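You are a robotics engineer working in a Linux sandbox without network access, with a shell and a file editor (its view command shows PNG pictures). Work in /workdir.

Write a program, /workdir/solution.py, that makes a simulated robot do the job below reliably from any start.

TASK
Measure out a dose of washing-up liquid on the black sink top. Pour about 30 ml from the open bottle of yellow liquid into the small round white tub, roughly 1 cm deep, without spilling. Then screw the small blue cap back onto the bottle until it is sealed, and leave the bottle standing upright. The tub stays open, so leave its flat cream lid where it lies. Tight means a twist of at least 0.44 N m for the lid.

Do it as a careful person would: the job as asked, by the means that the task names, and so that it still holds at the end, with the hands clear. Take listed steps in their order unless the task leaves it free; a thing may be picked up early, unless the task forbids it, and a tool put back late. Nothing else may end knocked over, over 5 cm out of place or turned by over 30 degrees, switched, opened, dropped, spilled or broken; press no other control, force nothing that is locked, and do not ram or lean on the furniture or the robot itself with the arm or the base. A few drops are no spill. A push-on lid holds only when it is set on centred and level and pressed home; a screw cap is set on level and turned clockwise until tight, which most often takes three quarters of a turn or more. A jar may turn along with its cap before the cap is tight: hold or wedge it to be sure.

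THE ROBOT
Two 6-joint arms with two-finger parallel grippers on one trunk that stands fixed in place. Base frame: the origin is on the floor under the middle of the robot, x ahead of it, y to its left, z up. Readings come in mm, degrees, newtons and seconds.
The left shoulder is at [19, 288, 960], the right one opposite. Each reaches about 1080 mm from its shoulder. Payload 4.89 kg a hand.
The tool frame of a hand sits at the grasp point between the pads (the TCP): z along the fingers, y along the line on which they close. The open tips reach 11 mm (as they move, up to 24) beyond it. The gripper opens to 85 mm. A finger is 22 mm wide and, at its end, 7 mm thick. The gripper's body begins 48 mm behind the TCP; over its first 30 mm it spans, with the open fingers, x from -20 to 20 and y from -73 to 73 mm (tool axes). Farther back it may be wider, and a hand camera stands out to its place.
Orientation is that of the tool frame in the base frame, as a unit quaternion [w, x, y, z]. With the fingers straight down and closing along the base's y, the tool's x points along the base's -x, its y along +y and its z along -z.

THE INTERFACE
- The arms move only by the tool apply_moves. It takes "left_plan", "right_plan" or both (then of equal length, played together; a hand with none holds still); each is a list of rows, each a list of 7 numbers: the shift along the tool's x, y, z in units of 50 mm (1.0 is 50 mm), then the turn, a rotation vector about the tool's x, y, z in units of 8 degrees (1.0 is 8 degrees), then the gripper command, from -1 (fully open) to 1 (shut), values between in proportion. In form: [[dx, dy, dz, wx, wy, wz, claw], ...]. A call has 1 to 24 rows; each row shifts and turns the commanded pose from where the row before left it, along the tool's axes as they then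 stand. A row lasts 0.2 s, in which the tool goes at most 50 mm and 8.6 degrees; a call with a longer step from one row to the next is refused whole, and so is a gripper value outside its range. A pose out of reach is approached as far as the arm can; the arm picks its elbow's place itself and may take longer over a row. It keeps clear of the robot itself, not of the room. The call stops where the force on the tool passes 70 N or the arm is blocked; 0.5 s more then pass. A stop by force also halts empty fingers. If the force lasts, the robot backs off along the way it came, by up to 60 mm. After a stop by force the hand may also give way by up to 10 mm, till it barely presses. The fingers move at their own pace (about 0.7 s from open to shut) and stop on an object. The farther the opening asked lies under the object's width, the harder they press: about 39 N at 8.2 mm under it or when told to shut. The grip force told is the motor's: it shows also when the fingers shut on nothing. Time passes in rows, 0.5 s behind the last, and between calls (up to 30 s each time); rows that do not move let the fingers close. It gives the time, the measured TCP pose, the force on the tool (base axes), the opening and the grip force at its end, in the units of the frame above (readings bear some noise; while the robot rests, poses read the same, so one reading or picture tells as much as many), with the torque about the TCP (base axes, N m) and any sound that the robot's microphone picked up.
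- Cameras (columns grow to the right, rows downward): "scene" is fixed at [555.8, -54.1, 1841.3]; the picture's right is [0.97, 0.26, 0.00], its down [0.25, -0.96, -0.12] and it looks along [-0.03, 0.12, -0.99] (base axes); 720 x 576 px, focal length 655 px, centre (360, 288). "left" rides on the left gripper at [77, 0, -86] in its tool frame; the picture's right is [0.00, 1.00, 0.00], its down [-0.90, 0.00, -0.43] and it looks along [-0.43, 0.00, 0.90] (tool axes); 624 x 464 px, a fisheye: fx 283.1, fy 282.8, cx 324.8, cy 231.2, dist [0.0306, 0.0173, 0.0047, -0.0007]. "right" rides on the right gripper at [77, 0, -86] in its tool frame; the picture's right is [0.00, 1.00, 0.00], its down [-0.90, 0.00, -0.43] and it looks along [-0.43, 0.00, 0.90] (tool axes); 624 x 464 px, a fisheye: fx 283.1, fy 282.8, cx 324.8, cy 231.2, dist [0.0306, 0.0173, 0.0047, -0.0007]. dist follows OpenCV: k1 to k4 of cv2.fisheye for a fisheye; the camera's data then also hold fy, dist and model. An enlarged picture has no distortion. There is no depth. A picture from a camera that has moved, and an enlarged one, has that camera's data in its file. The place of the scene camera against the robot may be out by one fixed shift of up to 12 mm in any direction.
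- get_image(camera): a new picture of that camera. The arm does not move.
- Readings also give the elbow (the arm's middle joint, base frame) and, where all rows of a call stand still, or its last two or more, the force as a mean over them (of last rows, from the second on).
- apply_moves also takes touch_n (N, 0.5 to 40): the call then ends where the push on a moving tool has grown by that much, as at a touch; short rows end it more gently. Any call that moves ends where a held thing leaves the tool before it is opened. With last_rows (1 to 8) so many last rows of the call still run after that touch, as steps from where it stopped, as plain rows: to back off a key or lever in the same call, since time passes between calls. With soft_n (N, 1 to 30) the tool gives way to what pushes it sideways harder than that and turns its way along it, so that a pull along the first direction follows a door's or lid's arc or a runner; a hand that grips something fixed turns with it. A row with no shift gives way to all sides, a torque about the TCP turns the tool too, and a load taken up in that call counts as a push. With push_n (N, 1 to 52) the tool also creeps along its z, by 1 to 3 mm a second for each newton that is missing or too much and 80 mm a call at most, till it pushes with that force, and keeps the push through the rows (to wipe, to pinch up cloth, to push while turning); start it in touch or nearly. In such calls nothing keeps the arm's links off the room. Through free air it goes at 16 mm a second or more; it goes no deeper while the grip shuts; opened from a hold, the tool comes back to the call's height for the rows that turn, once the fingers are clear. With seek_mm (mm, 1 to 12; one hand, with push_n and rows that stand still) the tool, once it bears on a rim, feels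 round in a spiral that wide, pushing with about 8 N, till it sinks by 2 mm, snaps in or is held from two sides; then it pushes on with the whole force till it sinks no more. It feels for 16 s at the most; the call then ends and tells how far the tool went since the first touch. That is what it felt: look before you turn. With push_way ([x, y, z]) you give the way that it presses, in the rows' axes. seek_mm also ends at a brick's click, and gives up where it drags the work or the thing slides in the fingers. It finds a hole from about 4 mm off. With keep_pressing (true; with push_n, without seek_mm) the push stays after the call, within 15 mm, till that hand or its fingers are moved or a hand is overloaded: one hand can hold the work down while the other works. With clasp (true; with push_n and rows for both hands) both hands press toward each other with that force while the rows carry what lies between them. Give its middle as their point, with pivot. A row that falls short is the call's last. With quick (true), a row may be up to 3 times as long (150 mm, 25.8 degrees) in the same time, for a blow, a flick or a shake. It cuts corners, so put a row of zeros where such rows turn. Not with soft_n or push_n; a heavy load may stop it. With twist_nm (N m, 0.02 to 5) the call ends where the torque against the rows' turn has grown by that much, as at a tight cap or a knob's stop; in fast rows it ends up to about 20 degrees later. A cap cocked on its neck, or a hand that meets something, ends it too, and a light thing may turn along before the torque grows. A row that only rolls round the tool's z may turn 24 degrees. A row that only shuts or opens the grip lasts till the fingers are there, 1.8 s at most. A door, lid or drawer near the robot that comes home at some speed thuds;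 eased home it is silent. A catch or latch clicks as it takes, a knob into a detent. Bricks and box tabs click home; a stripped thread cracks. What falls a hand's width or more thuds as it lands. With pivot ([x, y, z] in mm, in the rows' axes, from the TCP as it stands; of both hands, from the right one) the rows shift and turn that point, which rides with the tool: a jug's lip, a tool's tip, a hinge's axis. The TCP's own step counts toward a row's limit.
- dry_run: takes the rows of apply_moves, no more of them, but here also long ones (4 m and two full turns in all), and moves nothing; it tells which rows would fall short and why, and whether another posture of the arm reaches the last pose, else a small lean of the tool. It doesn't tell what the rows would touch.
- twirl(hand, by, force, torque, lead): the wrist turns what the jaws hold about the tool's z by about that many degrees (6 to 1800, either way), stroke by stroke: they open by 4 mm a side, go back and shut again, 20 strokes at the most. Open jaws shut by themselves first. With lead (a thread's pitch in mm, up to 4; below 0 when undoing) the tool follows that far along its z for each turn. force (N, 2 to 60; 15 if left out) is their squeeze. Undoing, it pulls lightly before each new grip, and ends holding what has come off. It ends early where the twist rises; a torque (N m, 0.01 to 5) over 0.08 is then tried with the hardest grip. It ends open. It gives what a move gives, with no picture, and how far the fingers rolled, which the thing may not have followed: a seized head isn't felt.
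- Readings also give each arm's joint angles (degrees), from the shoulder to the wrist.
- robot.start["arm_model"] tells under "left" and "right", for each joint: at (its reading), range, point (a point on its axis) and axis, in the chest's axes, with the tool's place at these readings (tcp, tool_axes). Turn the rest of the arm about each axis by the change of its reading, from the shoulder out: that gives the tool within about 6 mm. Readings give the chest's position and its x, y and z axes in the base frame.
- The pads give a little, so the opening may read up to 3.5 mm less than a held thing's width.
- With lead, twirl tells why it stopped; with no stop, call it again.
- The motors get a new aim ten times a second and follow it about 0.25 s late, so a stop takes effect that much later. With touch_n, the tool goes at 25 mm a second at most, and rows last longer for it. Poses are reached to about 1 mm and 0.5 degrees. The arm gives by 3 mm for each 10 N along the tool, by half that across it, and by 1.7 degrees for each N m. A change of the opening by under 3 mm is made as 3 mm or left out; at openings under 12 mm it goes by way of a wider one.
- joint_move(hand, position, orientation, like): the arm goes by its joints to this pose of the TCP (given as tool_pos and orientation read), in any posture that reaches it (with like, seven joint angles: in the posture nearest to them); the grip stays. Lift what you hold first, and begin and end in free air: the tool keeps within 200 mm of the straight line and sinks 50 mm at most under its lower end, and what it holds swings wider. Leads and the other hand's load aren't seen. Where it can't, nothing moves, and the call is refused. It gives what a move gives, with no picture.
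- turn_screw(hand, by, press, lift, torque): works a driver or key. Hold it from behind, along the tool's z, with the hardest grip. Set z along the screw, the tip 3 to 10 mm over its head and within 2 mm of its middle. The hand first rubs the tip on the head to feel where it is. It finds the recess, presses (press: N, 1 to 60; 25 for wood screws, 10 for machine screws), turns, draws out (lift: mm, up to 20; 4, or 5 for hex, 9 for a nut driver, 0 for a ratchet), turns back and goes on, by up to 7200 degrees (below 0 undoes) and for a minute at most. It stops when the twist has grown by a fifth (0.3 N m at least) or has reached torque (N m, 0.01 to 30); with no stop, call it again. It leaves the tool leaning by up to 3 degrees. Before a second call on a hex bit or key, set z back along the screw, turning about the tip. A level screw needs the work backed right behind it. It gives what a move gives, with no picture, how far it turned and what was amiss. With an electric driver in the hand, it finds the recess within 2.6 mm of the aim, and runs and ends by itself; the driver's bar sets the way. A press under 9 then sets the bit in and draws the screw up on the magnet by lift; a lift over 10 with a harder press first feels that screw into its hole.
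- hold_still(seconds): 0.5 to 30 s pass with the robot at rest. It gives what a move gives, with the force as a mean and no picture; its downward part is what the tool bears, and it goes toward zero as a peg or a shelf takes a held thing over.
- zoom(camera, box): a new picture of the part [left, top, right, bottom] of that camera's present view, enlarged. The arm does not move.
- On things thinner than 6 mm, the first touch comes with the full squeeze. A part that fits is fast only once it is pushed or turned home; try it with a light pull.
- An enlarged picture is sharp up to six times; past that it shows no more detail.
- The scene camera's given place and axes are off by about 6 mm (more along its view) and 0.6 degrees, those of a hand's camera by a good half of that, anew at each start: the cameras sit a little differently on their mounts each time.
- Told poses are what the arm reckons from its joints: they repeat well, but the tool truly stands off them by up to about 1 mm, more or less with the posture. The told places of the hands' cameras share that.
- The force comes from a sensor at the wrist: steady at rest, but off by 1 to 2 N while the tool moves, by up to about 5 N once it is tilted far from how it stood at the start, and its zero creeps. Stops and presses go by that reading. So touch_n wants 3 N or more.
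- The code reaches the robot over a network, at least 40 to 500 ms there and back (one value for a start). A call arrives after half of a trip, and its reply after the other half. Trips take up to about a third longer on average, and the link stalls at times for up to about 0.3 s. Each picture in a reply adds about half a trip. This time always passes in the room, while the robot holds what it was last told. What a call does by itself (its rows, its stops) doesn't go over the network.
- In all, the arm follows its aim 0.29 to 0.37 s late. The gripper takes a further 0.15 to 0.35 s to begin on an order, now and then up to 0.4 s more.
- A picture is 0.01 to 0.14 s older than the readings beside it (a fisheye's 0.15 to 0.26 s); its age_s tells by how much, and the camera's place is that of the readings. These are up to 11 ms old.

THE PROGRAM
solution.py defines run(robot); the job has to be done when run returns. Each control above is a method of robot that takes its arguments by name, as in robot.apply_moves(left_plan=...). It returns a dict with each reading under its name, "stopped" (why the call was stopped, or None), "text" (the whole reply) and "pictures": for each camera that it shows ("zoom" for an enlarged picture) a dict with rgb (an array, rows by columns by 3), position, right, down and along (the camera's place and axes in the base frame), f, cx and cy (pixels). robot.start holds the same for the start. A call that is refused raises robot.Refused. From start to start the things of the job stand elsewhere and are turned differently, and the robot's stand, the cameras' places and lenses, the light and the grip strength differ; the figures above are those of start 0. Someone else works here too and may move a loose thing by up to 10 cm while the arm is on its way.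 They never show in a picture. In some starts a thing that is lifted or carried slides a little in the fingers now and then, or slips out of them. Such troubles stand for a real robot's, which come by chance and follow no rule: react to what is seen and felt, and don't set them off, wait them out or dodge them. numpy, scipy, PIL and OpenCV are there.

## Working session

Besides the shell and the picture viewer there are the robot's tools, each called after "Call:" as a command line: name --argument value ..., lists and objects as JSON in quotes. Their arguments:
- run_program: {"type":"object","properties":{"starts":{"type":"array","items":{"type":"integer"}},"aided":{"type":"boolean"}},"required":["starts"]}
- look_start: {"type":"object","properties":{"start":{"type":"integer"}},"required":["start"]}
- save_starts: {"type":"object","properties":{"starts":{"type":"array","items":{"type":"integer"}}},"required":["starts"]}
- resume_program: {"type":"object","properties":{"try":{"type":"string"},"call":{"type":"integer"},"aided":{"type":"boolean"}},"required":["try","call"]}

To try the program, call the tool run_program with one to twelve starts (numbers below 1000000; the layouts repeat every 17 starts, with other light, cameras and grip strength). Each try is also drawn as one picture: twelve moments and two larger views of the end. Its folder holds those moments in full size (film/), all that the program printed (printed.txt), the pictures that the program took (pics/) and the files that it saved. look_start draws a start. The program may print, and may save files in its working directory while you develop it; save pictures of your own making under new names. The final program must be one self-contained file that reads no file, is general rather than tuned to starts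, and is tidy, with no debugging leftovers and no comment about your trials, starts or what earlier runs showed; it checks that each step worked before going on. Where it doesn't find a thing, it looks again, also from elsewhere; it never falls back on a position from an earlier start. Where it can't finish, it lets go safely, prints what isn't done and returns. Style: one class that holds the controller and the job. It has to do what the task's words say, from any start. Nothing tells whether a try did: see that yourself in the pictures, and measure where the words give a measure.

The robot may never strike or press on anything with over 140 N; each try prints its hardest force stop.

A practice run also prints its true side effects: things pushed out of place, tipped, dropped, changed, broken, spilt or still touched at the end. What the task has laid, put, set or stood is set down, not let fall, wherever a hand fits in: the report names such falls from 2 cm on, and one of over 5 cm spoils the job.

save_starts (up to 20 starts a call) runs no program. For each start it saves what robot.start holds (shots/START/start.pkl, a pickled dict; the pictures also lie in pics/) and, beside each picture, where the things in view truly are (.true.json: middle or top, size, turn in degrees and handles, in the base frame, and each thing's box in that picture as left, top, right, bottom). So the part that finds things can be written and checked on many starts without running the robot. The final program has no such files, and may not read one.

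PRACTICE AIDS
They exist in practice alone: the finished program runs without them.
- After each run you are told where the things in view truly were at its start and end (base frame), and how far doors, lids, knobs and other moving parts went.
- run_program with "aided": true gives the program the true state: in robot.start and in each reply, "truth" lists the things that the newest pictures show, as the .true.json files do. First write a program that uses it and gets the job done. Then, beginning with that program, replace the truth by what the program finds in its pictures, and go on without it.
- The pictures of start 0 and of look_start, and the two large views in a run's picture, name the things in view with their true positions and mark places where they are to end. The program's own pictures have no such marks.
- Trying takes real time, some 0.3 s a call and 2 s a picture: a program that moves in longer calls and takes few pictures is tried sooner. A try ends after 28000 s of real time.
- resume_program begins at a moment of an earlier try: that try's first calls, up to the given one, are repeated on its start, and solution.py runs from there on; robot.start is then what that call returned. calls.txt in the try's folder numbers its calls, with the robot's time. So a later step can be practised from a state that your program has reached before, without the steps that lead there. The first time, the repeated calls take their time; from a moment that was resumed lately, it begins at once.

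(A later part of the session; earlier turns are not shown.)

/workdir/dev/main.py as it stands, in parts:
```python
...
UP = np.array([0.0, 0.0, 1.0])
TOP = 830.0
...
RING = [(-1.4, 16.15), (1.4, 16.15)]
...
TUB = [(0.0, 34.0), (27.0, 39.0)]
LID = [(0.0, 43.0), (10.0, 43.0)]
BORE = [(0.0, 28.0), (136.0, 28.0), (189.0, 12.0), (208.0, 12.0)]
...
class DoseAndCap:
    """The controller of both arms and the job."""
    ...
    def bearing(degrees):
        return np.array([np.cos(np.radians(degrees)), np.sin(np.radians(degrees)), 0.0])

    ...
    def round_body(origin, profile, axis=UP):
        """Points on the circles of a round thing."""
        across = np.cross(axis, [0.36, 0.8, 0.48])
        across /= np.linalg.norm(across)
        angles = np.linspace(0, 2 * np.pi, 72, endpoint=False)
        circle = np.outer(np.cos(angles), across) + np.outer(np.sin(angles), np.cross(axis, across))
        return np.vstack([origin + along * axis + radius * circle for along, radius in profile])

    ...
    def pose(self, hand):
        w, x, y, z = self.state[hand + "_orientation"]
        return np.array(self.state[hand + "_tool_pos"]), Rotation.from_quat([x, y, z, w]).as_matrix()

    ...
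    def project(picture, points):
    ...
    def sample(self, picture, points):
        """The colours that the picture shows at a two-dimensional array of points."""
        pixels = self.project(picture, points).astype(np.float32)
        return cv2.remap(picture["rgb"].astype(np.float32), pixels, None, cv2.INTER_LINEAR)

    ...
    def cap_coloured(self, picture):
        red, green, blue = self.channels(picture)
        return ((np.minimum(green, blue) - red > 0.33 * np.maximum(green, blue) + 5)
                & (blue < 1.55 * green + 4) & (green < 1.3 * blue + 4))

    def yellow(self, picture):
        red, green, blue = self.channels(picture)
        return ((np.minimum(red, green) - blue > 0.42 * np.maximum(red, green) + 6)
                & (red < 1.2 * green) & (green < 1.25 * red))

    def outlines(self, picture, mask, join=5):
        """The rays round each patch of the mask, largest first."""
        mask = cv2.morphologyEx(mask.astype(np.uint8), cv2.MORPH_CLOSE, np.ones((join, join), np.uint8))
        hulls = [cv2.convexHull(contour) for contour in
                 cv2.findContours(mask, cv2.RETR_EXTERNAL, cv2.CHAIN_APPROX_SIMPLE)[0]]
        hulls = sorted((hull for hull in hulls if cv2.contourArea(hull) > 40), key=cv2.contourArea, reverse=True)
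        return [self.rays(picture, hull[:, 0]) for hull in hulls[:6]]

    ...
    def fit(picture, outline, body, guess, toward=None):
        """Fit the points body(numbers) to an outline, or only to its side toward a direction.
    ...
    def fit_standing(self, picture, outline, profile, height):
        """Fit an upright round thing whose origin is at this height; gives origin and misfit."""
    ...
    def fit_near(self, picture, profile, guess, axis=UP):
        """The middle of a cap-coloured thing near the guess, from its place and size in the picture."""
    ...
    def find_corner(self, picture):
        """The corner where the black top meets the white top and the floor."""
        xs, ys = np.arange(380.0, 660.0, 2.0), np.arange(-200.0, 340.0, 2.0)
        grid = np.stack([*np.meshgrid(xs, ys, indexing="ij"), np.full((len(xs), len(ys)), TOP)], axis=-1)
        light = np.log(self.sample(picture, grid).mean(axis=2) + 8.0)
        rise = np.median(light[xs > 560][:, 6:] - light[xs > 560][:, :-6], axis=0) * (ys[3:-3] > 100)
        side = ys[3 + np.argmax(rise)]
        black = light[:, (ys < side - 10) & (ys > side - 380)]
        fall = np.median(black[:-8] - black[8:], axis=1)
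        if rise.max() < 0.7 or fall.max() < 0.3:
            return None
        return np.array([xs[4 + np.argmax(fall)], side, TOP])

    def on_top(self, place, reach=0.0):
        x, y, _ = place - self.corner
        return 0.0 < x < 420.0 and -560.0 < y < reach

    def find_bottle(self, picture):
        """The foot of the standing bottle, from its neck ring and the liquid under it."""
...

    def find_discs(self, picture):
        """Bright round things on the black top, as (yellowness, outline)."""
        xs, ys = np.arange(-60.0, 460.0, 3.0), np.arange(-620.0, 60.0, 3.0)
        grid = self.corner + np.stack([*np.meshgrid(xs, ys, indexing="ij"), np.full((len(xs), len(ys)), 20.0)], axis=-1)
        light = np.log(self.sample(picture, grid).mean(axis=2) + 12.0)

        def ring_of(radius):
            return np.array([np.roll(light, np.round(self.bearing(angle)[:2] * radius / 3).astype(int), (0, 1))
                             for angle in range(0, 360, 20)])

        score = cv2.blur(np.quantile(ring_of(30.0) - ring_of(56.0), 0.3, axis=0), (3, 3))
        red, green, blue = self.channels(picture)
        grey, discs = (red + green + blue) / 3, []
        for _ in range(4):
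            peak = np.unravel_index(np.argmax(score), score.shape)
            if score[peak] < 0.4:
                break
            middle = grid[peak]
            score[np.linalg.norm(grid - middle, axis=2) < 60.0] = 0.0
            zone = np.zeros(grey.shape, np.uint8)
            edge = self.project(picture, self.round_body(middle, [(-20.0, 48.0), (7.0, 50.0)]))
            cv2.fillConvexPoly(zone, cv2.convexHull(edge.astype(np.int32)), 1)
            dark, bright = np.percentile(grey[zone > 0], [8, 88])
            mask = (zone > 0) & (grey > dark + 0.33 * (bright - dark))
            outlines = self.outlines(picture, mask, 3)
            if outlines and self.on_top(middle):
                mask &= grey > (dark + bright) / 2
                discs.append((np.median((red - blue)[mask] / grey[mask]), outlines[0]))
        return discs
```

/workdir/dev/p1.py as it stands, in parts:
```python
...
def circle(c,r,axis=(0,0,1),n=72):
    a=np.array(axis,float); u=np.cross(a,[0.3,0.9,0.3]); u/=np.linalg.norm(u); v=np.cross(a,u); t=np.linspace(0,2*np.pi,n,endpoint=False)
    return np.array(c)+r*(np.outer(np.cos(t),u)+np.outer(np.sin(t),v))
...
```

Call:
run_program --starts '[17,23,26,30,32,33]' --aided true

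```text
start 17: the program ran to its end; ended at 27 s after 18 calls; force stops 0; side effects: detergent tipped; detergent is still touched; picture: runs/011_start17/film.png
truly, at the start (base frame, mm): detergent bottle middle [511.0, -14.0, 934.0], turned -40.0 degrees; food tub middle [714.0, -98.0, 844.0], turned -94.0 degrees; air fryer timer dial middle [748.0, 347.0, 1066.0], turned to 0.0 degrees (shut 0.0, open 270.0); silicone spoon middle [550.0, 448.0, 965.0], turned -90.0 degrees; air fryer temperature dial middle [748.0, 437.0, 1066.0], turned to 0.0 degrees (shut 0.0, open 270.0); silicone spoon middle [503.0, 495.0, 966.0], turned 180.0 degrees; silicone spoon middle [597.0, 495.0, 965.0], turned 0.0 degrees; squashed roll of baking paper middle [830.0, 440.0, 1176.0], turned -90.0 degrees; lid middle [570.0, 220.0, 838.0], turned -90.0 degrees; silicone spoon middle [550.0, 540.0, 961.0], turned 89.0 degrees; white cloth middle [545.0, 649.0, 1264.0], its own corners [[448.0, 654.0, 955.0], [642.0, 645.0, 947.0], [654.0, 665.0, 1160.0], [446.0, 655.0, 1156.0]], 3% lying open; kitchen tap lever middle [900.0, -219.0, 1029.0], turned to 0.0 degrees (shut 0.0, open 90.0); utensil pot middle [550.0, 495.0, 898.0], turned -90.0 degrees; air fryer basket middle [804.0, 392.0, 922.0], slid to 0.0 (shut 0.0, open 145.0)
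truly, at the end (base frame, mm): detergent bottle middle [678.0, -21.0, 951.0], turned -50.0 degrees; food tub middle [714.0, -98.0, 844.0], turned -94.0 degrees; lid middle [770.0, 0.0, 835.0], turned -90.0 degrees; soap dispenser pump middle [920.0, -76.0, 988.0], slid to -0.0 (shut 0.0, open 13.0); soap dispenser middle [920.0, -86.0, 898.0], turned -90.0 degrees; lid middle [570.0, 220.0, 838.0], turned -90.0 degrees; kitchen tap lever middle [900.0, -219.0, 1029.0], turned to 0.0 degrees (shut 0.0, open 90.0); silicone spoon middle [550.0, 448.0, 965.0], turned -90.0 degrees; sponge middle [928.0, -236.0, 850.0]; silicone spoon middle [503.0, 495.0, 966.0], turned 180.0 degrees; plastic tray middle [928.0, -276.0, 841.0], turned -90.0 degrees; white cloth middle [545.0, 649.0, 1264.0], its own corners [[448.0, 654.0, 955.0], [642.0, 645.0, 947.0], [654.0, 665.0, 1160.0], [446.0, 655.0, 1156.0]], 3% lying open; silicone spoon middle [597.0, 495.0, 965.0], turned 0.0 degrees; silicone spoon middle [550.0, 540.0, 961.0], turned 89.0 degrees; air fryer timer dial middle [748.0, 347.0, 1066.0], turned to 0.0 degrees (shut 0.0, open 270.0); air fryer temperature dial middle [748.0, 437.0, 1066.0], turned to 0.0 degrees (shut 0.0, open 270.0)
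truly, parts that move: air fryer timer dial turns from 0 (shut) to 270 (open) degrees: 0 at the start, 0 to 0 on the way, 0 at the end; air fryer temperature dial turns from 0 (shut) to 270 (open) degrees: 0 at the start, 0 to 0 on the way, 0 at the end; kitchen tap lever turns from 0 (shut) to 90 (open) degrees: 0 at the start, 0 to 0 on the way, 0 at the end; air fryer basket slides from 0 (shut) to 145 (open) mm: 0 at the start, 0 to 0 on the way, 0 at the end; soap dispenser pump slides from 0 (shut) to 13 (open) mm: -0 at the start, -0 to -0 on the way, -0 at the end

start 23: the program ran to its end; ended at 28 s after 18 calls; force stops 0; side effects: detergent tipped; detergent is still touched; picture: runs/011_start23/film.png
truly, at the start (base frame, mm): detergent bottle middle [715.0, 114.0, 934.0], turned -156.0 degrees; food tub middle [696.0, -179.0, 844.0], turned -9.0 degrees; silicone spoon middle [600.0, 398.0, 965.0], turned -90.0 degrees; air fryer timer dial middle [798.0, 297.0, 1066.0], turned to 0.0 degrees (shut 0.0, open 270.0); silicone spoon middle [553.0, 445.0, 966.0], turned 180.0 degrees; silicone spoon middle [647.0, 445.0, 965.0], turned 0.0 degrees; air fryer temperature dial middle [798.0, 387.0, 1066.0], turned to 0.0 degrees (shut 0.0, open 270.0); silicone spoon middle [600.0, 491.0, 961.0], turned 89.0 degrees; white cloth middle [595.0, 599.0, 1264.0], its own corners [[498.0, 604.0, 955.0], [692.0, 595.0, 947.0], [703.0, 616.0, 1160.0], [496.0, 606.0, 1156.0]], 3% lying open; lid middle [620.0, 170.0, 838.0], turned -90.0 degrees; utensil pot middle [600.0, 445.0, 898.0], turned -90.0 degrees
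truly, at the end (base frame, mm): detergent bottle middle [658.0, -98.0, 945.0], turned -168.0 degrees; food tub middle [696.0, -179.0, 844.0], turned -9.0 degrees; lid middle [820.0, -50.0, 835.0], turned -90.0 degrees; soap dispenser pump middle [970.0, -108.0, 988.0], slid to -0.0 (shut 0.0, open 13.0); lid middle [620.0, 170.0, 838.0], turned -90.0 degrees; soap dispenser middle [970.0, -118.0, 898.0], turned -90.0 degrees; silicone spoon middle [553.0, 445.0, 966.0], turned 180.0 degrees; kitchen tap lever middle [950.0, -269.0, 1029.0], turned to 0.0 degrees (shut 0.0, open 90.0); silicone spoon middle [600.0, 398.0, 965.0], turned -90.0 degrees; white cloth middle [595.0, 599.0, 1264.0], its own corners [[498.0, 604.0, 955.0], [692.0, 595.0, 947.0], [703.0, 616.0, 1160.0], [496.0, 606.0, 1156.0]], 3% lying open; sponge middle [978.0, -268.0, 850.0]; silicone spoon middle [600.0, 491.0, 961.0], turned 89.0 degrees; silicone spoon middle [647.0, 445.0, 965.0], turned 0.0 degrees; plastic tray middle [978.0, -308.0, 841.0], turned -90.0 degrees; utensil pot middle [600.0, 445.0, 898.0], turned -90.0 degrees; air fryer timer dial middle [798.0, 297.0, 1066.0], turned to 0.0 degrees (shut 0.0, open 270.0)
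truly, parts that move: air fryer timer dial turns from 0 (shut) to 270 (open) degrees: 0 at the start, 0 to 0 on the way, 0 at the end; air fryer temperature dial turns from 0 (shut) to 270 (open) degrees: 0 at the start, 0 to 0 on the way, 0 at the end; soap dispenser pump slides from 0 (shut) to 13 (open) mm: -0 at the start, -0 to -0 on the way, -0 at the end; air fryer basket slides from 0 (shut) to 145 (open) mm: 0 at the start, 0 to 0 on the way, 0 at the end; kitchen tap lever turns from 0 (shut) to 90 (open) degrees: 0 at the start, 0 to 0 on the way, 0 at the end

start 26: the program ran to its end; ended at 34 s after 18 calls; force stops 0; side effects: detergent tipped; detergent is still touched; picture: runs/011_start26/film.png
truly, at the start (base frame, mm): detergent bottle middle [751.0, 106.0, 934.0], turned 69.0 degrees; food tub middle [612.0, -66.0, 844.0], turned -160.0 degrees; silicone spoon middle [500.0, 448.0, 965.0], turned -90.0 degrees; air fryer timer dial middle [698.0, 347.0, 1066.0], turned to 0.0 degrees (shut 0.0, open 270.0); silicone spoon middle [453.0, 495.0, 966.0], turned 180.0 degrees; white cloth middle [495.0, 649.0, 1264.0], its own corners [[398.0, 654.0, 955.0], [592.0, 645.0, 947.0], [604.0, 666.0, 1160.0], [396.0, 655.0, 1156.0]], 3% lying open; air fryer temperature dial middle [698.0, 437.0, 1066.0], turned to 0.0 degrees (shut 0.0, open 270.0); silicone spoon middle [547.0, 495.0, 965.0], turned 0.0 degrees; silicone spoon middle [500.0, 540.0, 961.0], turned 89.0 degrees; squashed roll of baking paper middle [780.0, 440.0, 1176.0], turned -90.0 degrees
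truly, at the end (base frame, mm): detergent bottle middle [575.0, 13.0, 948.0], turned 41.0 degrees; food tub middle [612.0, -66.0, 844.0], turned -160.0 degrees; lid middle [720.0, 0.0, 835.0], turned -90.0 degrees; lid middle [520.0, 220.0, 838.0], turned -90.0 degrees; soap dispenser pump middle [870.0, 29.0, 988.0], slid to -0.0 (shut 0.0, open 13.0); soap dispenser middle [870.0, 19.0, 898.0], turned -90.0 degrees; silicone spoon middle [500.0, 448.0, 965.0], turned -90.0 degrees; silicone spoon middle [453.0, 495.0, 966.0], turned 180.0 degrees; sponge middle [878.0, -131.0, 850.0]; air fryer timer dial middle [698.0, 347.0, 1066.0], turned to 0.0 degrees (shut 0.0, open 270.0); kitchen tap lever middle [850.0, -219.0, 1029.0], turned to 0.0 degrees (shut 0.0, open 90.0); silicone spoon middle [547.0, 495.0, 965.0], turned 0.0 degrees; white cloth middle [495.0, 649.0, 1264.0], its own corners [[398.0, 654.0, 955.0], [592.0, 645.0, 947.0], [604.0, 666.0, 1160.0], [396.0, 655.0, 1156.0]], 3% lying open; plastic tray middle [878.0, -171.0, 841.0], turned -90.0 degrees; air fryer temperature dial middle [698.0, 437.0, 1066.0], turned to 0.0 degrees (shut 0.0, open 270.0); silicone spoon middle [500.0, 540.0, 961.0], turned 89.0 degrees
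truly, parts that move: air fryer timer dial turns from 0 (shut) to 270 (open) degrees: 0 at the start, 0 to 0 on the way, 0 at the end; air fryer temperature dial turns from 0 (shut) to 270 (open) degrees: 0 at the start, 0 to 0 on the way, 0 at the end; soap dispenser pump slides from 0 (shut) to 13 (open) mm: -0 at the start, -0 to -0 on the way, -0 at the end; kitchen tap lever turns from 0 (shut) to 90 (open) degrees: 0 at the start, 0 to 0 on the way, 0 at the end; air fryer basket slides from 0 (shut) to 145 (open) mm: 0 at the start, 0 to 0 on the way, 0 at the end

start 30: the program ran to its end; ended at 37 s after 18 calls; force stops 0; side effects: detergent tipped; detergent is still touched; picture: runs/011_start30/film.png
truly, at the start (base frame, mm): detergent bottle middle [655.0, 154.0, 934.0], turned 176.0 degrees; food tub middle [637.0, -171.0, 844.0], turned 17.0 degrees; white cloth middle [545.0, 599.0, 1264.0], its own corners [[448.0, 604.0, 955.0], [642.0, 595.0, 947.0], [653.0, 616.0, 1160.0], [446.0, 606.0, 1156.0]], 3% lying open; silicone spoon middle [550.0, 398.0, 965.0], turned -90.0 degrees; silicone spoon middle [503.0, 445.0, 966.0], turned 180.0 degrees; silicone spoon middle [597.0, 445.0, 965.0], turned 0.0 degrees; air fryer temperature dial middle [748.0, 387.0, 1066.0], turned to 0.0 degrees (shut 0.0, open 270.0); silicone spoon middle [550.0, 491.0, 961.0], turned 89.0 degrees; air fryer timer dial middle [748.0, 297.0, 1066.0], turned to 0.0 degrees (shut 0.0, open 270.0); squashed roll of baking paper middle [830.0, 390.0, 1176.0], turned -90.0 degrees; utensil pot middle [550.0, 445.0, 898.0], turned -90.0 degrees; air fryer basket middle [804.0, 342.0, 922.0], slid to 0.0 (shut 0.0, open 145.0)
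truly, at the end (base frame, mm): detergent bottle middle [597.0, -66.0, 924.0], turned 167.0 degrees; food tub middle [632.0, -214.0, 844.0], turned 12.0 degrees; lid middle [770.0, -50.0, 835.0], turned -90.0 degrees; lid middle [570.0, 170.0, 838.0], turned -90.0 degrees; soap dispenser pump middle [920.0, -137.0, 988.0], slid to -0.0 (shut 0.0, open 13.0); silicone spoon middle [503.0, 445.0, 966.0], turned 180.0 degrees; silicone spoon middle [550.0, 398.0, 965.0], turned -90.0 degrees; soap dispenser middle [920.0, -147.0, 898.0], turned -90.0 degrees; white cloth middle [545.0, 599.0, 1264.0], its own corners [[448.0, 604.0, 955.0], [642.0, 595.0, 947.0], [653.0, 616.0, 1160.0], [446.0, 606.0, 1156.0]], 3% lying open; kitchen tap lever middle [900.0, -269.0, 1029.0], turned to 0.0 degrees (shut 0.0, open 90.0); silicone spoon middle [597.0, 445.0, 965.0], turned 0.0 degrees; silicone spoon middle [550.0, 491.0, 961.0], turned 89.0 degrees; air fryer timer dial middle [748.0, 297.0, 1066.0], turned to 0.0 degrees (shut 0.0, open 270.0); sponge middle [928.0, -297.0, 850.0]; air fryer temperature dial middle [748.0, 387.0, 1066.0], turned to 0.0 degrees (shut 0.0, open 270.0); utensil pot middle [550.0, 445.0, 898.0], turned -90.0 degrees
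truly, parts that move: air fryer temperature dial turns from 0 (shut) to 270 (open) degrees: 0 at the start, 0 to 0 on the way, 0 at the end; air fryer timer dial turns from 0 (shut) to 270 (open) degrees: 0 at the start, 0 to 0 on the way, 0 at the end; air fryer basket slides from 0 (shut) to 145 (open) mm: 0 at the start, 0 to 0 on the way, 0 at the end; kitchen tap lever turns from 0 (shut) to 90 (open) degrees: 0 at the start, 0 to 0 on the way, 0 at the end; soap dispenser pump slides from 0 (shut) to 13 (open) mm: -0 at the start, -0 to -0 on the way, -0 at the end

start 32: the program ran to its end; ended at 28 s after 18 calls; force stops 0; side effects: detergent tipped; detergent is still touched; picture: runs/011_start32/film.png
truly, at the start (base frame, mm): detergent bottle middle [610.0, -42.0, 934.0], turned -113.0 degrees; food tub middle [808.0, -152.0, 844.0], turned 1.0 degrees; silicone spoon middle [550.0, 398.0, 965.0], turned -90.0 degrees; air fryer timer dial middle [748.0, 297.0, 1066.0], turned to 0.0 degrees (shut 0.0, open 270.0); silicone spoon middle [503.0, 445.0, 966.0], turned 180.0 degrees; silicone spoon middle [597.0, 445.0, 965.0], turned 0.0 degrees; air fryer temperature dial middle [748.0, 387.0, 1066.0], turned to 0.0 degrees (shut 0.0, open 270.0); lid middle [570.0, 170.0, 838.0], turned -90.0 degrees; silicone spoon middle [550.0, 490.0, 961.0], turned 89.0 degrees; white cloth middle [545.0, 599.0, 1264.0], its own corners [[448.0, 604.0, 955.0], [642.0, 595.0, 947.0], [653.0, 615.0, 1160.0], [446.0, 605.0, 1156.0]], 3% lying open; utensil pot middle [550.0, 445.0, 898.0], turned -90.0 degrees
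truly, at the end (base frame, mm): detergent bottle middle [772.0, -75.0, 950.0], turned -134.0 degrees; food tub middle [808.0, -152.0, 844.0], turned 1.0 degrees; lid middle [770.0, -50.0, 835.0], turned -90.0 degrees; soap dispenser pump middle [920.0, -111.0, 988.0], slid to -0.0 (shut 0.0, open 13.0); soap dispenser middle [920.0, -121.0, 898.0], turned -90.0 degrees; kitchen tap lever middle [900.0, -269.0, 1029.0], turned to 0.0 degrees (shut 0.0, open 90.0); sponge middle [928.0, -271.0, 850.0]; plastic tray middle [928.0, -311.0, 841.0], turned -90.0 degrees; silicone spoon middle [503.0, 445.0, 966.0], turned 180.0 degrees; silicone spoon middle [550.0, 398.0, 965.0], turned -90.0 degrees; white cloth middle [545.0, 599.0, 1264.0], its own corners [[448.0, 604.0, 955.0], [642.0, 595.0, 947.0], [653.0, 615.0, 1160.0], [446.0, 605.0, 1156.0]], 3% lying open; lid middle [570.0, 170.0, 838.0], turned -90.0 degrees; silicone spoon middle [597.0, 445.0, 965.0], turned 0.0 degrees; silicone spoon middle [550.0, 490.0, 961.0], turned 89.0 degrees; air fryer timer dial middle [748.0, 297.0, 1066.0], turned to 0.0 degrees (shut 0.0, open 270.0); air fryer temperature dial middle [748.0, 387.0, 1066.0], turned to 0.0 degrees (shut 0.0, open 270.0)
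truly, parts that move: air fryer timer dial turns from 0 (shut) to 270 (open) degrees: 0 at the start, 0 to 0 on the way, 0 at the end; air fryer temperature dial turns from 0 (shut) to 270 (open) degrees: 0 at the start, 0 to 0 on the way, 0 at the end; soap dispenser pump slides from 0 (shut) to 13 (open) mm: -0 at the start, -0 to -0 on the way, -0 at the end; kitchen tap lever turns from 0 (shut) to 90 (open) degrees: 0 at the start, 0 to 0 on the way, 0 at the end; air fryer basket slides from 0 (shut) to 145 (open) mm: 0 at the start, 0 to 0 on the way, 0 at the end

start 33: the program ran to its end; ended at 28 s after 18 calls; force stops 0; side effects: detergent tipped; detergent is still touched; picture: runs/011_start33/film.png
truly, at the start (base frame, mm): detergent bottle middle [606.0, 82.0, 934.0], turned 153.0 degrees; food tub middle [465.0, -69.0, 844.0], turned -126.0 degrees; air fryer timer dial middle [698.0, 347.0, 1066.0], turned to 0.0 degrees (shut 0.0, open 270.0); silicone spoon middle [500.0, 448.0, 965.0], turned -90.0 degrees; air fryer temperature dial middle [698.0, 437.0, 1066.0], turned to 0.0 degrees (shut 0.0, open 270.0); silicone spoon middle [453.0, 495.0, 966.0], turned 180.0 degrees; silicone spoon middle [547.0, 495.0, 965.0], turned 0.0 degrees; white cloth middle [495.0, 649.0, 1264.0], its own corners [[398.0, 654.0, 955.0], [592.0, 645.0, 947.0], [604.0, 666.0, 1160.0], [396.0, 655.0, 1156.0]], 3% lying open; squashed roll of baking paper middle [780.0, 440.0, 1176.0], turned -90.0 degrees; silicone spoon middle [500.0, 540.0, 961.0], turned 89.0 degrees; utensil pot middle [500.0, 495.0, 898.0], turned -90.0 degrees; lid middle [520.0, 220.0, 838.0], turned -90.0 degrees; air fryer basket middle [754.0, 392.0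, 922.0], slid to 0.0 (shut 0.0, open 145.0); kitchen tap lever middle [850.0, -219.0, 1029.0], turned to 0.0 degrees (shut 0.0, open 90.0)
truly, at the end (base frame, mm): detergent bottle middle [427.0, 8.0, 950.0], turned 139.0 degrees; food tub middle [465.0, -69.0, 844.0], turned -126.0 degrees; lid middle [520.0, 220.0, 838.0], turned -90.0 degrees; lid middle [720.0, 0.0, 835.0], turned -90.0 degrees; silicone spoon middle [500.0, 448.0, 965.0], turned -90.0 degrees; silicone spoon middle [453.0, 495.0, 966.0], turned 180.0 degrees; air fryer timer dial middle [698.0, 347.0, 1066.0], turned to 0.0 degrees (shut 0.0, open 270.0); silicone spoon middle [547.0, 495.0, 965.0], turned 0.0 degrees; white cloth middle [495.0, 649.0, 1264.0], its own corners [[398.0, 654.0, 955.0], [592.0, 645.0, 947.0], [604.0, 666.0, 1160.0], [396.0, 655.0, 1156.0]], 3% lying open; air fryer temperature dial middle [698.0, 437.0, 1066.0], turned to 0.0 degrees (shut 0.0, open 270.0); silicone spoon middle [500.0, 540.0, 961.0], turned 89.0 degrees; utensil pot middle [500.0, 495.0, 898.0], turned -90.0 degrees; squashed roll of baking paper middle [780.0, 440.0, 1176.0], turned -90.0 degrees; soap dispenser pump middle [870.0, 29.0, 988.0], slid to -0.0 (shut 0.0, open 13.0); soap dispenser middle [870.0, 19.0, 898.0], turned -90.0 degrees
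truly, parts that move: air fryer timer dial turns from 0 (shut) to 270 (open) degrees: 0 at the start, 0 to 0 on the way, 0 at the end; air fryer temperature dial turns from 0 (shut) to 270 (open) degrees: 0 at the start, 0 to 0 on the way, 0 at the end; air fryer basket slides from 0 (shut) to 145 (open) mm: 0 at the start, 0 to 0 on the way, 0 at the end; kitchen tap lever turns from 0 (shut) to 90 (open) degrees: 0 at the start, 0 to 0 on the way, 0 at the end; soap dispenser pump slides from 0 (shut) to 13 (open) mm: -0 at the start, -0 to -0 on the way, -0 at the end
```

```bash
cd /workdir; cat > dev/pk.py <<'E'
import sys,pickle,cv2,numpy as np
# pk.py cols width a.pkl b.pkl ...
cols,w=int(sys.argv[1]),int(sys.argv[2]); ims=[]
for f in sys.argv[3:]:
    im=pickle.load(open(f,'rb'))[0]['rgb']; im=cv2.resize(im,(w,int(im.shape[0]*w/im.shape[1])),interpolation=cv2.INTER_AREA); ims.append(im)
H=max(i.shape[0] for i in ims); W=np.zeros((H*((len(ims)+cols-1)//cols),w*cols,3),np.uint8)
for j,i in enumerate(ims): W[H*(j//cols):H*(j//cols)+i.shape[0],w*(j%cols):w*(j%cols+1)]=i
cv2.imwrite('/workdir/pics/a.png',W[...,::-1])
E
python dev/pk.py 4 400 runs/011_start30/{survey,g0,g1,p40}.pkl runs/011_start{17,23,26,32}/p40.pkl runs/011_start{17,26,32,33}/g0z.pkl; python - <<'E'
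import pickle,numpy as np
from scipy.spatial.transform import Rotation as R
np.set_printoptions(precision=1,suppress=True)
for s in (17,23,26,30,32,33):
  for n in ('g0','g1','p40'):
    p,o=pickle.load(open(f'/workdir/runs/011_start{s}/{n}.pkl','rb')); w,x,y,z=o['right_orientation']; M=R.from_quat([x,y,z,w]).as_matrix(); b=o['T']['detergent bottle']
    print(s,n,M.T@(np.array(b['centre'])-o['right_tool_pos']),b['tilt'],o['right_grip_width'],o['right_grip_force'],o['T']['food tub']['centre'])
E
```

```text
17 g0 [-11.1   0.3  -8.4] 0 56.4 41.7 [714.0, -98.0, 844.0]
17 g1 [-10.3  -0.2  -8.7] 0 56.4 41.9 [714.0, -98.0, 844.0]
17 p40 [-10.8   0.   -8.3] 40 56.4 41.6 [714.0, -98.0, 844.0]
23 g0 [-11.4   1.1  -7.6] 0 55.5 41.7 [696.0, -179.0, 844.0]
23 g1 [-18.5   1.   -7.5] 2 55.2 41.3 [696.0, -179.0, 844.0]
23 p40 [-17.9  -0.1  -7.9] 40 55.2 41.2 [696.0, -179.0, 844.0]
26 g0 [-11.3  -0.1  -7.2] 0 57.4 39.1 [612.0, -66.0, 844.0]
26 g1 [-15.   0.  -9.] 0 57.4 38.6 [612.0, -66.0, 844.0]
26 p40 [-15.    0.5  -8.2] 40 57.4 38.8 [612.0, -66.0, 844.0]
30 g0 [-11.   -0.3  -7.6] 0 55.5 31.5 [637.0, -171.0, 844.0]
30 g1 [-53.7  -0.7  -2. ] 1 50.0 31.3 [632.0, -214.0, 844.0]
30 p40 [-54.5   0.1  -1.5] 41 49.5 31.0 [632.0, -214.0, 844.0]
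32 g0 [-10.9  -0.8  -8.2] 0 57.1 37.7 [808.0, -152.0, 844.0]
32 g1 [-10.6  -1.3  -8. ] 0 57.1 37.7 [808.0, -152.0, 844.0]
32 p40 [-11.1  -0.4  -8.5] 40 57.1 37.2 [808.0, -152.0, 844.0]
33 g0 [-11.1   0.3  -8.6] 0 56.8 40.7 [465.0, -69.0, 844.0]
33 g1 [-11.2   0.1  -9.9] 0 56.8 38.9 [465.0, -69.0, 844.0]
33 p40 [-11.4  -0.2  -9.9] 40 56.8 39.3 [465.0, -69.0, 844.0]
```

View /workdir/pics/a.png

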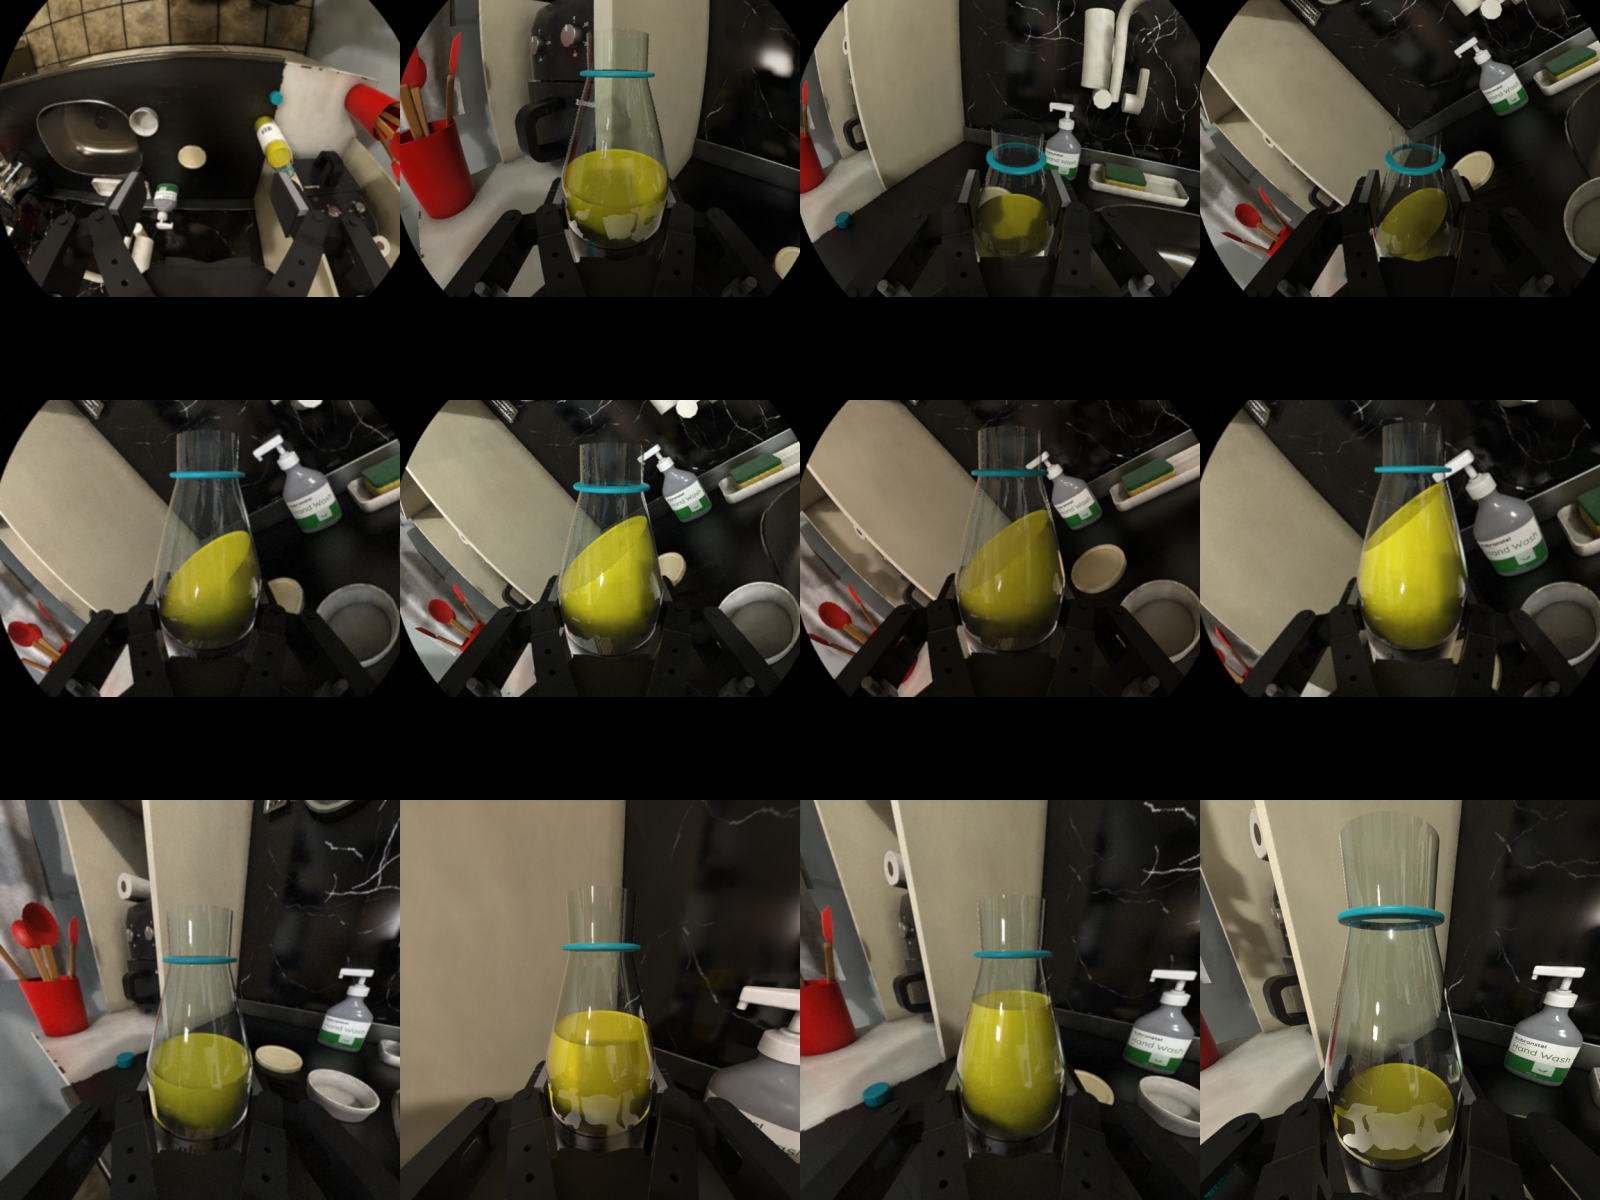

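```bash
cd /workdir/dev
cat > off.py <<'E'
import pickle,numpy as np,glob,importlib,time,cv2
import main
from main import *
np.set_printoptions(precision=1,suppress=True,linewidth=200)
class Fake:
    def __init__(s,i): s.start=pickle.load(open(f'/workdir/shots/{i%17}/start.pkl','rb'))
def job(i): return DoseAndCap(Fake(i))
def load(f): return pickle.load(open(f,'rb'))
def num(d): return int(d.rstrip('/').split('start')[-1])
E
cat > t1.py <<'E'
from off import *
for d in sorted(glob.glob('../runs/01[01]_*'))+sorted(glob.glob('../runs/007*')):
    s=job(num(d)); p,o=load(d+'/survey.pkl')
    T=o.get('T') or {('cap' if t['name']=='lid' and t['size'][0]<40 else t['name']):t for t in o['truth']}
    s.corner=s.find_corner(p); cap=np.array(T['cap']['centre'])
    print(d[8:],'corner-cap',s.corner-cap, end=' ')
    b=s.find_bottle(p); print('bottle',None if b is None else (b-T['detergent bottle']['centre'])[:2],end=' ')
    for y,ol in s.find_discs(p):
        a,m=s.fit_standing(p,ol,TUB,TOP); a2,m2=s.fit_standing(p,ol,LID,TOP)
        print('| y%.2f'%y,(a-T['food tub']['centre'])[:2],'%.1f %.1f'%(m,m2),end=' ')
    print()
    for n in ('a0','a1'):
      try: p,o=load(d+f'/{n}.pkl')
      except: continue
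      b=s.find_bottle(p); tb=np.array(o['T']['detergent bottle']['centre']); print('    ',n,None if b is None else (b-tb)[:2], s.fit_near(p,RING,tb+[0,0,87]), tb,end='')
    if 'T' in o:
      p,o=load(d+'/a1z.pkl'); print(s.fit_near(p,RING,tb+[0,0,87]))
E
python t1.py
```

```text
010_start3 corner-cap [-136.    4.   -8.] bottle None | y0.32 [187.7  34.4] 2.0 0.9 | y0.08 [-1.4 -2.5] 2.0 0.5 | y0.04 [126.4 -52.2] 4.3 5.1 
     a0 [-0.8 -1.1] [ 678.1 -115.6 1017.1] [ 670. -122.  934.]     a1 [12.  10.2] [ 682.3 -111.5 1020.8] [ 670. -122.  934.][ 676.5 -116.7 1020.5]
011_start17 corner-cap [-136.    8.   -8.] bottle [ 4.5 -2.6] | y0.30 [43.8 95.1] 1.6 0.4 | y0.07 [-0.6 -3.8] 1.3 1.6 | y0.95 [-178.2   77.3] 8.4 6.6 
     a0 [ 1.8 -0. ] [ 533.6    3.7 1011.4] [511. -14. 934.]     a1 [22.  17.1] [ 537.6    6.9 1019.5] [511. -14. 934.][ 522.    -6.8 1019.3]
011_start23 corner-cap [-106.   12.   -8.] bottle None | y0.42 [115.6 126.5] 2.4 1.8 | y0.19 [-0.2 -5.9] 2.7 2.2 | y0.20 [ 50.8 305.4] 6.6 7.6 
     a0 [5.4 4.6] [ 732.5  128.8 1015.5] [715. 114. 934.]     a1 None [ 731.5  127.2 1021.6] [715. 114. 934.][ 724.   120.  1021.4]
011_start26 corner-cap [-96.  10.  -8.] bottle [-0.4 -3.7] | y0.51 [95.5 63.7] 1.6 0.3 | y0.26 [-3.6 -1.9] 1.9 0.6 | y0.12 [160.8 176.6] 5.2 6.5 
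     a0 [9.9 6.9] [ 762.3  114.  1020.4] [751. 106. 934.]     a1 None [ 762.   114.3 1024.5] [751. 106. 934.][ 758.2  111.3 1023.9]Traceback (most recent call last):
  File "/workdir/dev/t1.py", line 6, in <module>
    print(d[8:],'corner-cap',s.corner-cap, end=' ')
                             ~~~~~~~~^~~~
TypeError: unsupported operand type(s) for -: 'NoneType' and 'float'
```

```bash
cd /workdir/dev; cat > t2.py <<'E'
from off import *
ims=[]
for d in ['../runs/010_start3','../runs/011_start17','../runs/011_start26','../runs/011_start30']:
    s=job(num(d)); p,o=load(d+'/a1z.pkl'); tb=np.array(o['T']['detergent bottle']['centre'])+[0,0,87]
    im=p['rgb'].copy(); m=s.cap_coloured(p).astype(np.uint8)
    im2=im.copy(); cv2.drawContours(im2,cv2.findContours(m,0,1)[0],-1,(255,0,255),1)
    for u in s.project(p,s.round_body(tb,RING)): cv2.circle(im2,tuple(u.astype(int)),1,(255,255,0),-1)
    ims.append(np.hstack([im[230:400,100:530],im2[230:400,100:530]])); print(p['f'],p['rgb'].shape)
a=cv2.resize(np.vstack(ims),None,fx=1.5,fy=1.5)
tops=[]
for d in sorted(glob.glob('../runs/01[01]_*'))[:6]:
    s=job(num(d)); p,o=load(d+'/survey.pkl'); cap=np.array(o['T']['cap']['centre'])
    xs, ys = np.arange(-180.0, 120.0, 1.5), np.arange(-450.0, 195.0, 1.5)
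    grid = np.stack([*np.meshgrid(xs+cap[0], ys+cap[1], indexing="ij"), np.full((len(xs), len(ys)), TOP)], axis=-1)
    tops.append(np.clip(s.sample(p,grid)*1.5,0,255).astype(np.uint8))
b=np.vstack([np.hstack(tops[:3]),np.hstack(tops[3:])])
cv2.imwrite('../pics/a.png',np.vstack([a[:,:1290],b[:,:1290]])[...,::-1])
E
python t2.py
```

```text
1089.5 (624, 624, 3)
1086.1 (624, 624, 3)
1080.2 (624, 624, 3)
1092.8 (624, 624, 3)
```

View /workdir/pics/a.png

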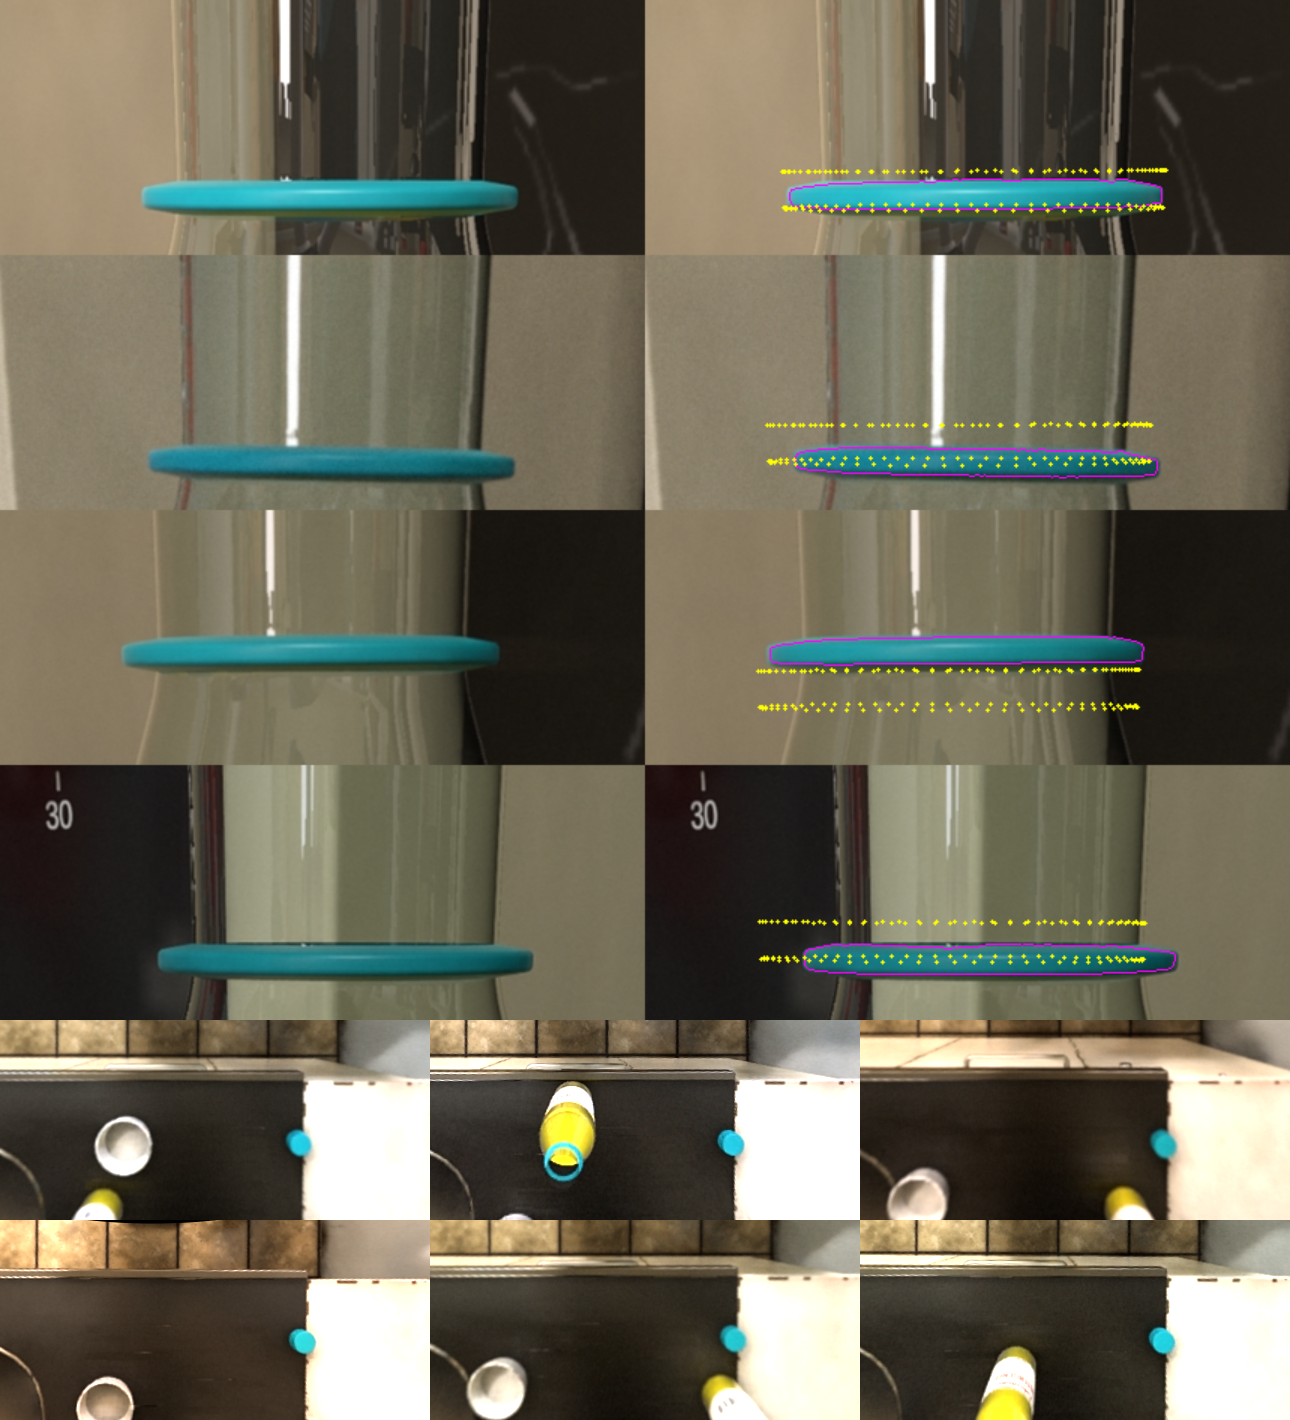

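```bash
cd /workdir/dev; python - <<'E'
s=open('main.py').read()
a=s.index('        black = light[:, (ys < side - 10)'); b=s.index('    def on_top')
s=s[:a]+'''        across = np.median(light[:, (ys < side - 10) & (ys > side - 300)], axis=1)
        lighter = np.flatnonzero((across > np.median(across[xs > 580]) + 0.6) & (xs < 580))
        if rise.max() < 0.7 or len(lighter) == 0:
            return None
        return np.array([xs[lighter[-1]], side, TOP])

'''+s[b:]
s=s.replace("pixels, None, cv2.INTER_LINEAR)","pixels, None, cv2.INTER_LINEAR,\n                         borderMode=cv2.BORDER_REPLICATE)")
a=s.index('    def find_discs')
s=s[:a]+'''    def level_grid(self, origin, xs, ys, height):
        return origin + np.stack([*np.meshgrid(xs, ys, indexing="ij"), np.full((len(xs), len(ys)), height)], axis=-1)

    def find_discs(self, picture):
        """Bright round things on the black top, as (foot, how much yellower than the white top)."""
        def yellowness(colours):
            return np.median((colours[..., 0] - colours[..., 2]) / (colours.mean(axis=-1) + 1.0))

        def around(radius):
            return np.array([np.roll(light, np.round(self.bearing(angle)[:2] * radius / 3).astype(int), (0, 1))
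                             for angle in range(0, 360, 20)])

        white = yellowness(self.sample(picture, self.level_grid(self.corner, range(20, 180, 5), range(20, 150, 5), 0)))
        grid = self.level_grid(self.corner, np.arange(-60, 460, 3), np.arange(-620, 60, 3), 20)
        colours = self.sample(picture, grid)
        light = np.log(colours.mean(axis=2) + 12.0)
        score = cv2.blur(np.quantile(around(30.0) - around(56.0), 0.3, axis=0), (3, 3))
        discs = []
        while score.max() > 0.5 and len(discs) < 5:
            middle = grid[np.unravel_index(np.argmax(score), score.shape)]
            away = np.linalg.norm(grid - middle, axis=2)
            if self.on_top(middle):
                discs.append((middle - 20 * UP, yellowness(colours[away < 30]) - white, score.max(), np.median(light[away<18])-np.percentile(light[away<40],85)))
            score[away < 60] = 0.0
        return discs

    def find_rim(self, picture, guess, reach):
        """The foot of the tub within reach of the guess, from the far half of its rim, or None."""
        span = np.arange(-reach - 45, reach + 46)
        light = np.log(self.sample(picture, self.level_grid(guess, span, span, 27)).mean(axis=2) + 12.0)
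        x, y = np.mgrid[-45:46, -45:46]
        radius, away = np.hypot(x, y), (guess - picture["position"])[:2]
        far = x * away[0] + y * away[1] > -0.3 * radius * np.linalg.norm(away)
        inside, outside = far & (radius > 36) & (radius <= 39), far & (radius > 39) & (radius <= 42)
        pattern = inside / inside.sum() - outside / outside.sum()
        score = cv2.matchTemplate(light, pattern.astype(np.float32), cv2.TM_CCORR)
        shift = np.array(np.unravel_index(np.argmax(score), score.shape)) - reach
        self.dbg=score.max()
        return guess + [*shift, 0] if score.max() > 0.3 and np.abs(shift).max() < reach else None
'''
open('main.py','w').write(s)
E
cat > t1.py <<'E'
from off import *
for d in sorted(glob.glob('../runs/01[01]_*'))+sorted(glob.glob('../runs/007*')):
    s=job(num(d)); p,o=load(d+'/survey.pkl')
    T=o.get('T') or {('cap' if t['name']=='lid' and t['size'][0]<40 else t['name']):t for t in o['truth']}
    s.corner=s.find_corner(p); cap=np.array(T['cap']['centre']); tub=np.array(T['food tub']['centre'])
    print(d[12:],'corner-cap',(s.corner-cap)[:2], end=' ')
    for m,y,sc,dk in s.find_discs(p):
        r=s.find_rim(p,m,15)
        print('| y%.2f s%.1f d%.2f'%(y,sc,dk),(m-tub)[:2],None if r is None else (r-tub)[:2],'%.2f'%s.dbg,end=' ')
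    print()
    if 'T' in o:
        p,o=load(d+'/p40.pkl'); tub=np.array(o['T']['food tub']['centre']); tub[2]=TOP; r=s.find_rim(p,tub+[5,-5,0],25); print('      p40',None if r is None else (r-tub)[:2],'%.2f'%s.dbg,end=' ')
        out=[]
        for n in ('a1z','g0z'):
            p,o=load(d+f'/{n}.pkl'); s.state=o; tb=np.array(o['T']['detergent bottle']['centre'])+[0,0,87]
            ring=s.fit_near(p,[(-1,15.6),(1,15.6)],tb); P,R=s.pose('right'); print(n,R.T@(ring-tb),end=' ')
        ol=s.outlines(p,s.yellow(p),15)[0]
        f=lambda v:s.round_body(ring+(v[0]-191)*UP,[(0,v[1])])
        e=s.fit(p,ol,lambda v:f([v[0],np.interp(v[0],*np.array(BORE).T)]),[140],UP)
        # free radius, upper half
        ahead=ol.mean(0); print('level',e)
E
python t1.py
```

```text
start3 corner-cap [-92.   4.] | y0.22 s1.6 d-0.04 [191.  37.] [188.  37.] 0.71 | y0.04 s1.2 d-0.21 [-7. -5.] [ 2. -4.] 0.94 | y-0.08 s1.0 d-0.03 [116. -44.] None 0.22 
      p40 [0. 0.] 0.97 a1z [-0.4  0.1  0.7] g0z [0.  0.3 1.3] level (array([169.9]), np.float64(0.32707737446173013))
start17 corner-cap [-94.   8.] | y0.20 s1.7 d-0.01 [50. 99.] [43. 96.] 0.98 | y0.01 s1.4 d-0.15 [-7. -3.] [ 2. -4.] 1.14 | y0.95 s1.0 d-0.04 [-166.   75.] [-158.   74.] 0.81 
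      p40 [1. 3.] 0.89 a1z [-1.6  1.5  5.1] g0z [-2.  -0.8  5.3] level (array([143.4]), np.float64(0.31462186621452604))
start23 corner-cap [-96.  12.] | y0.18 s1.8 d-0.02 [113. 134.] [118. 131.] 0.59 | y0.01 s1.2 d-0.21 [-1. -7.] [ 7. -7.] 0.55 | y-0.07 s0.8 d-0.00 [ 47. 302.] [ 61. 308.] 0.31 
      p40 [3. 1.] 1.03 a1z [0.5 1.1 3. ] g0z [0.8 1.2 4. ] level (array([160.9]), np.float64(0.06376866614962101))
start26 corner-cap [-98.  10.] | y0.21 s1.6 d-0.01 [95. 57.] [95. 62.] 0.85 | y0.14 s1.2 d-0.45 [-10.  -3.] [-1. -3.] 1.08 | y-0.22 s0.7 d0.00 [155. 174.] None 0.28 
      p40 [ 4. -1.] 0.88 a1z [2.8 0.6 1.3] g0z [2.8 1.2 1.7] level (array([157.8]), np.float64(0.2949986981419135))Traceback (most recent call last):
  File "/workdir/dev/t1.py", line 6, in <module>
    print(d[12:],'corner-cap',(s.corner-cap)[:2], end=' ')
                               ~~~~~~~~^~~~
TypeError: unsupported operand type(s) for -: 'NoneType' and 'float'
```

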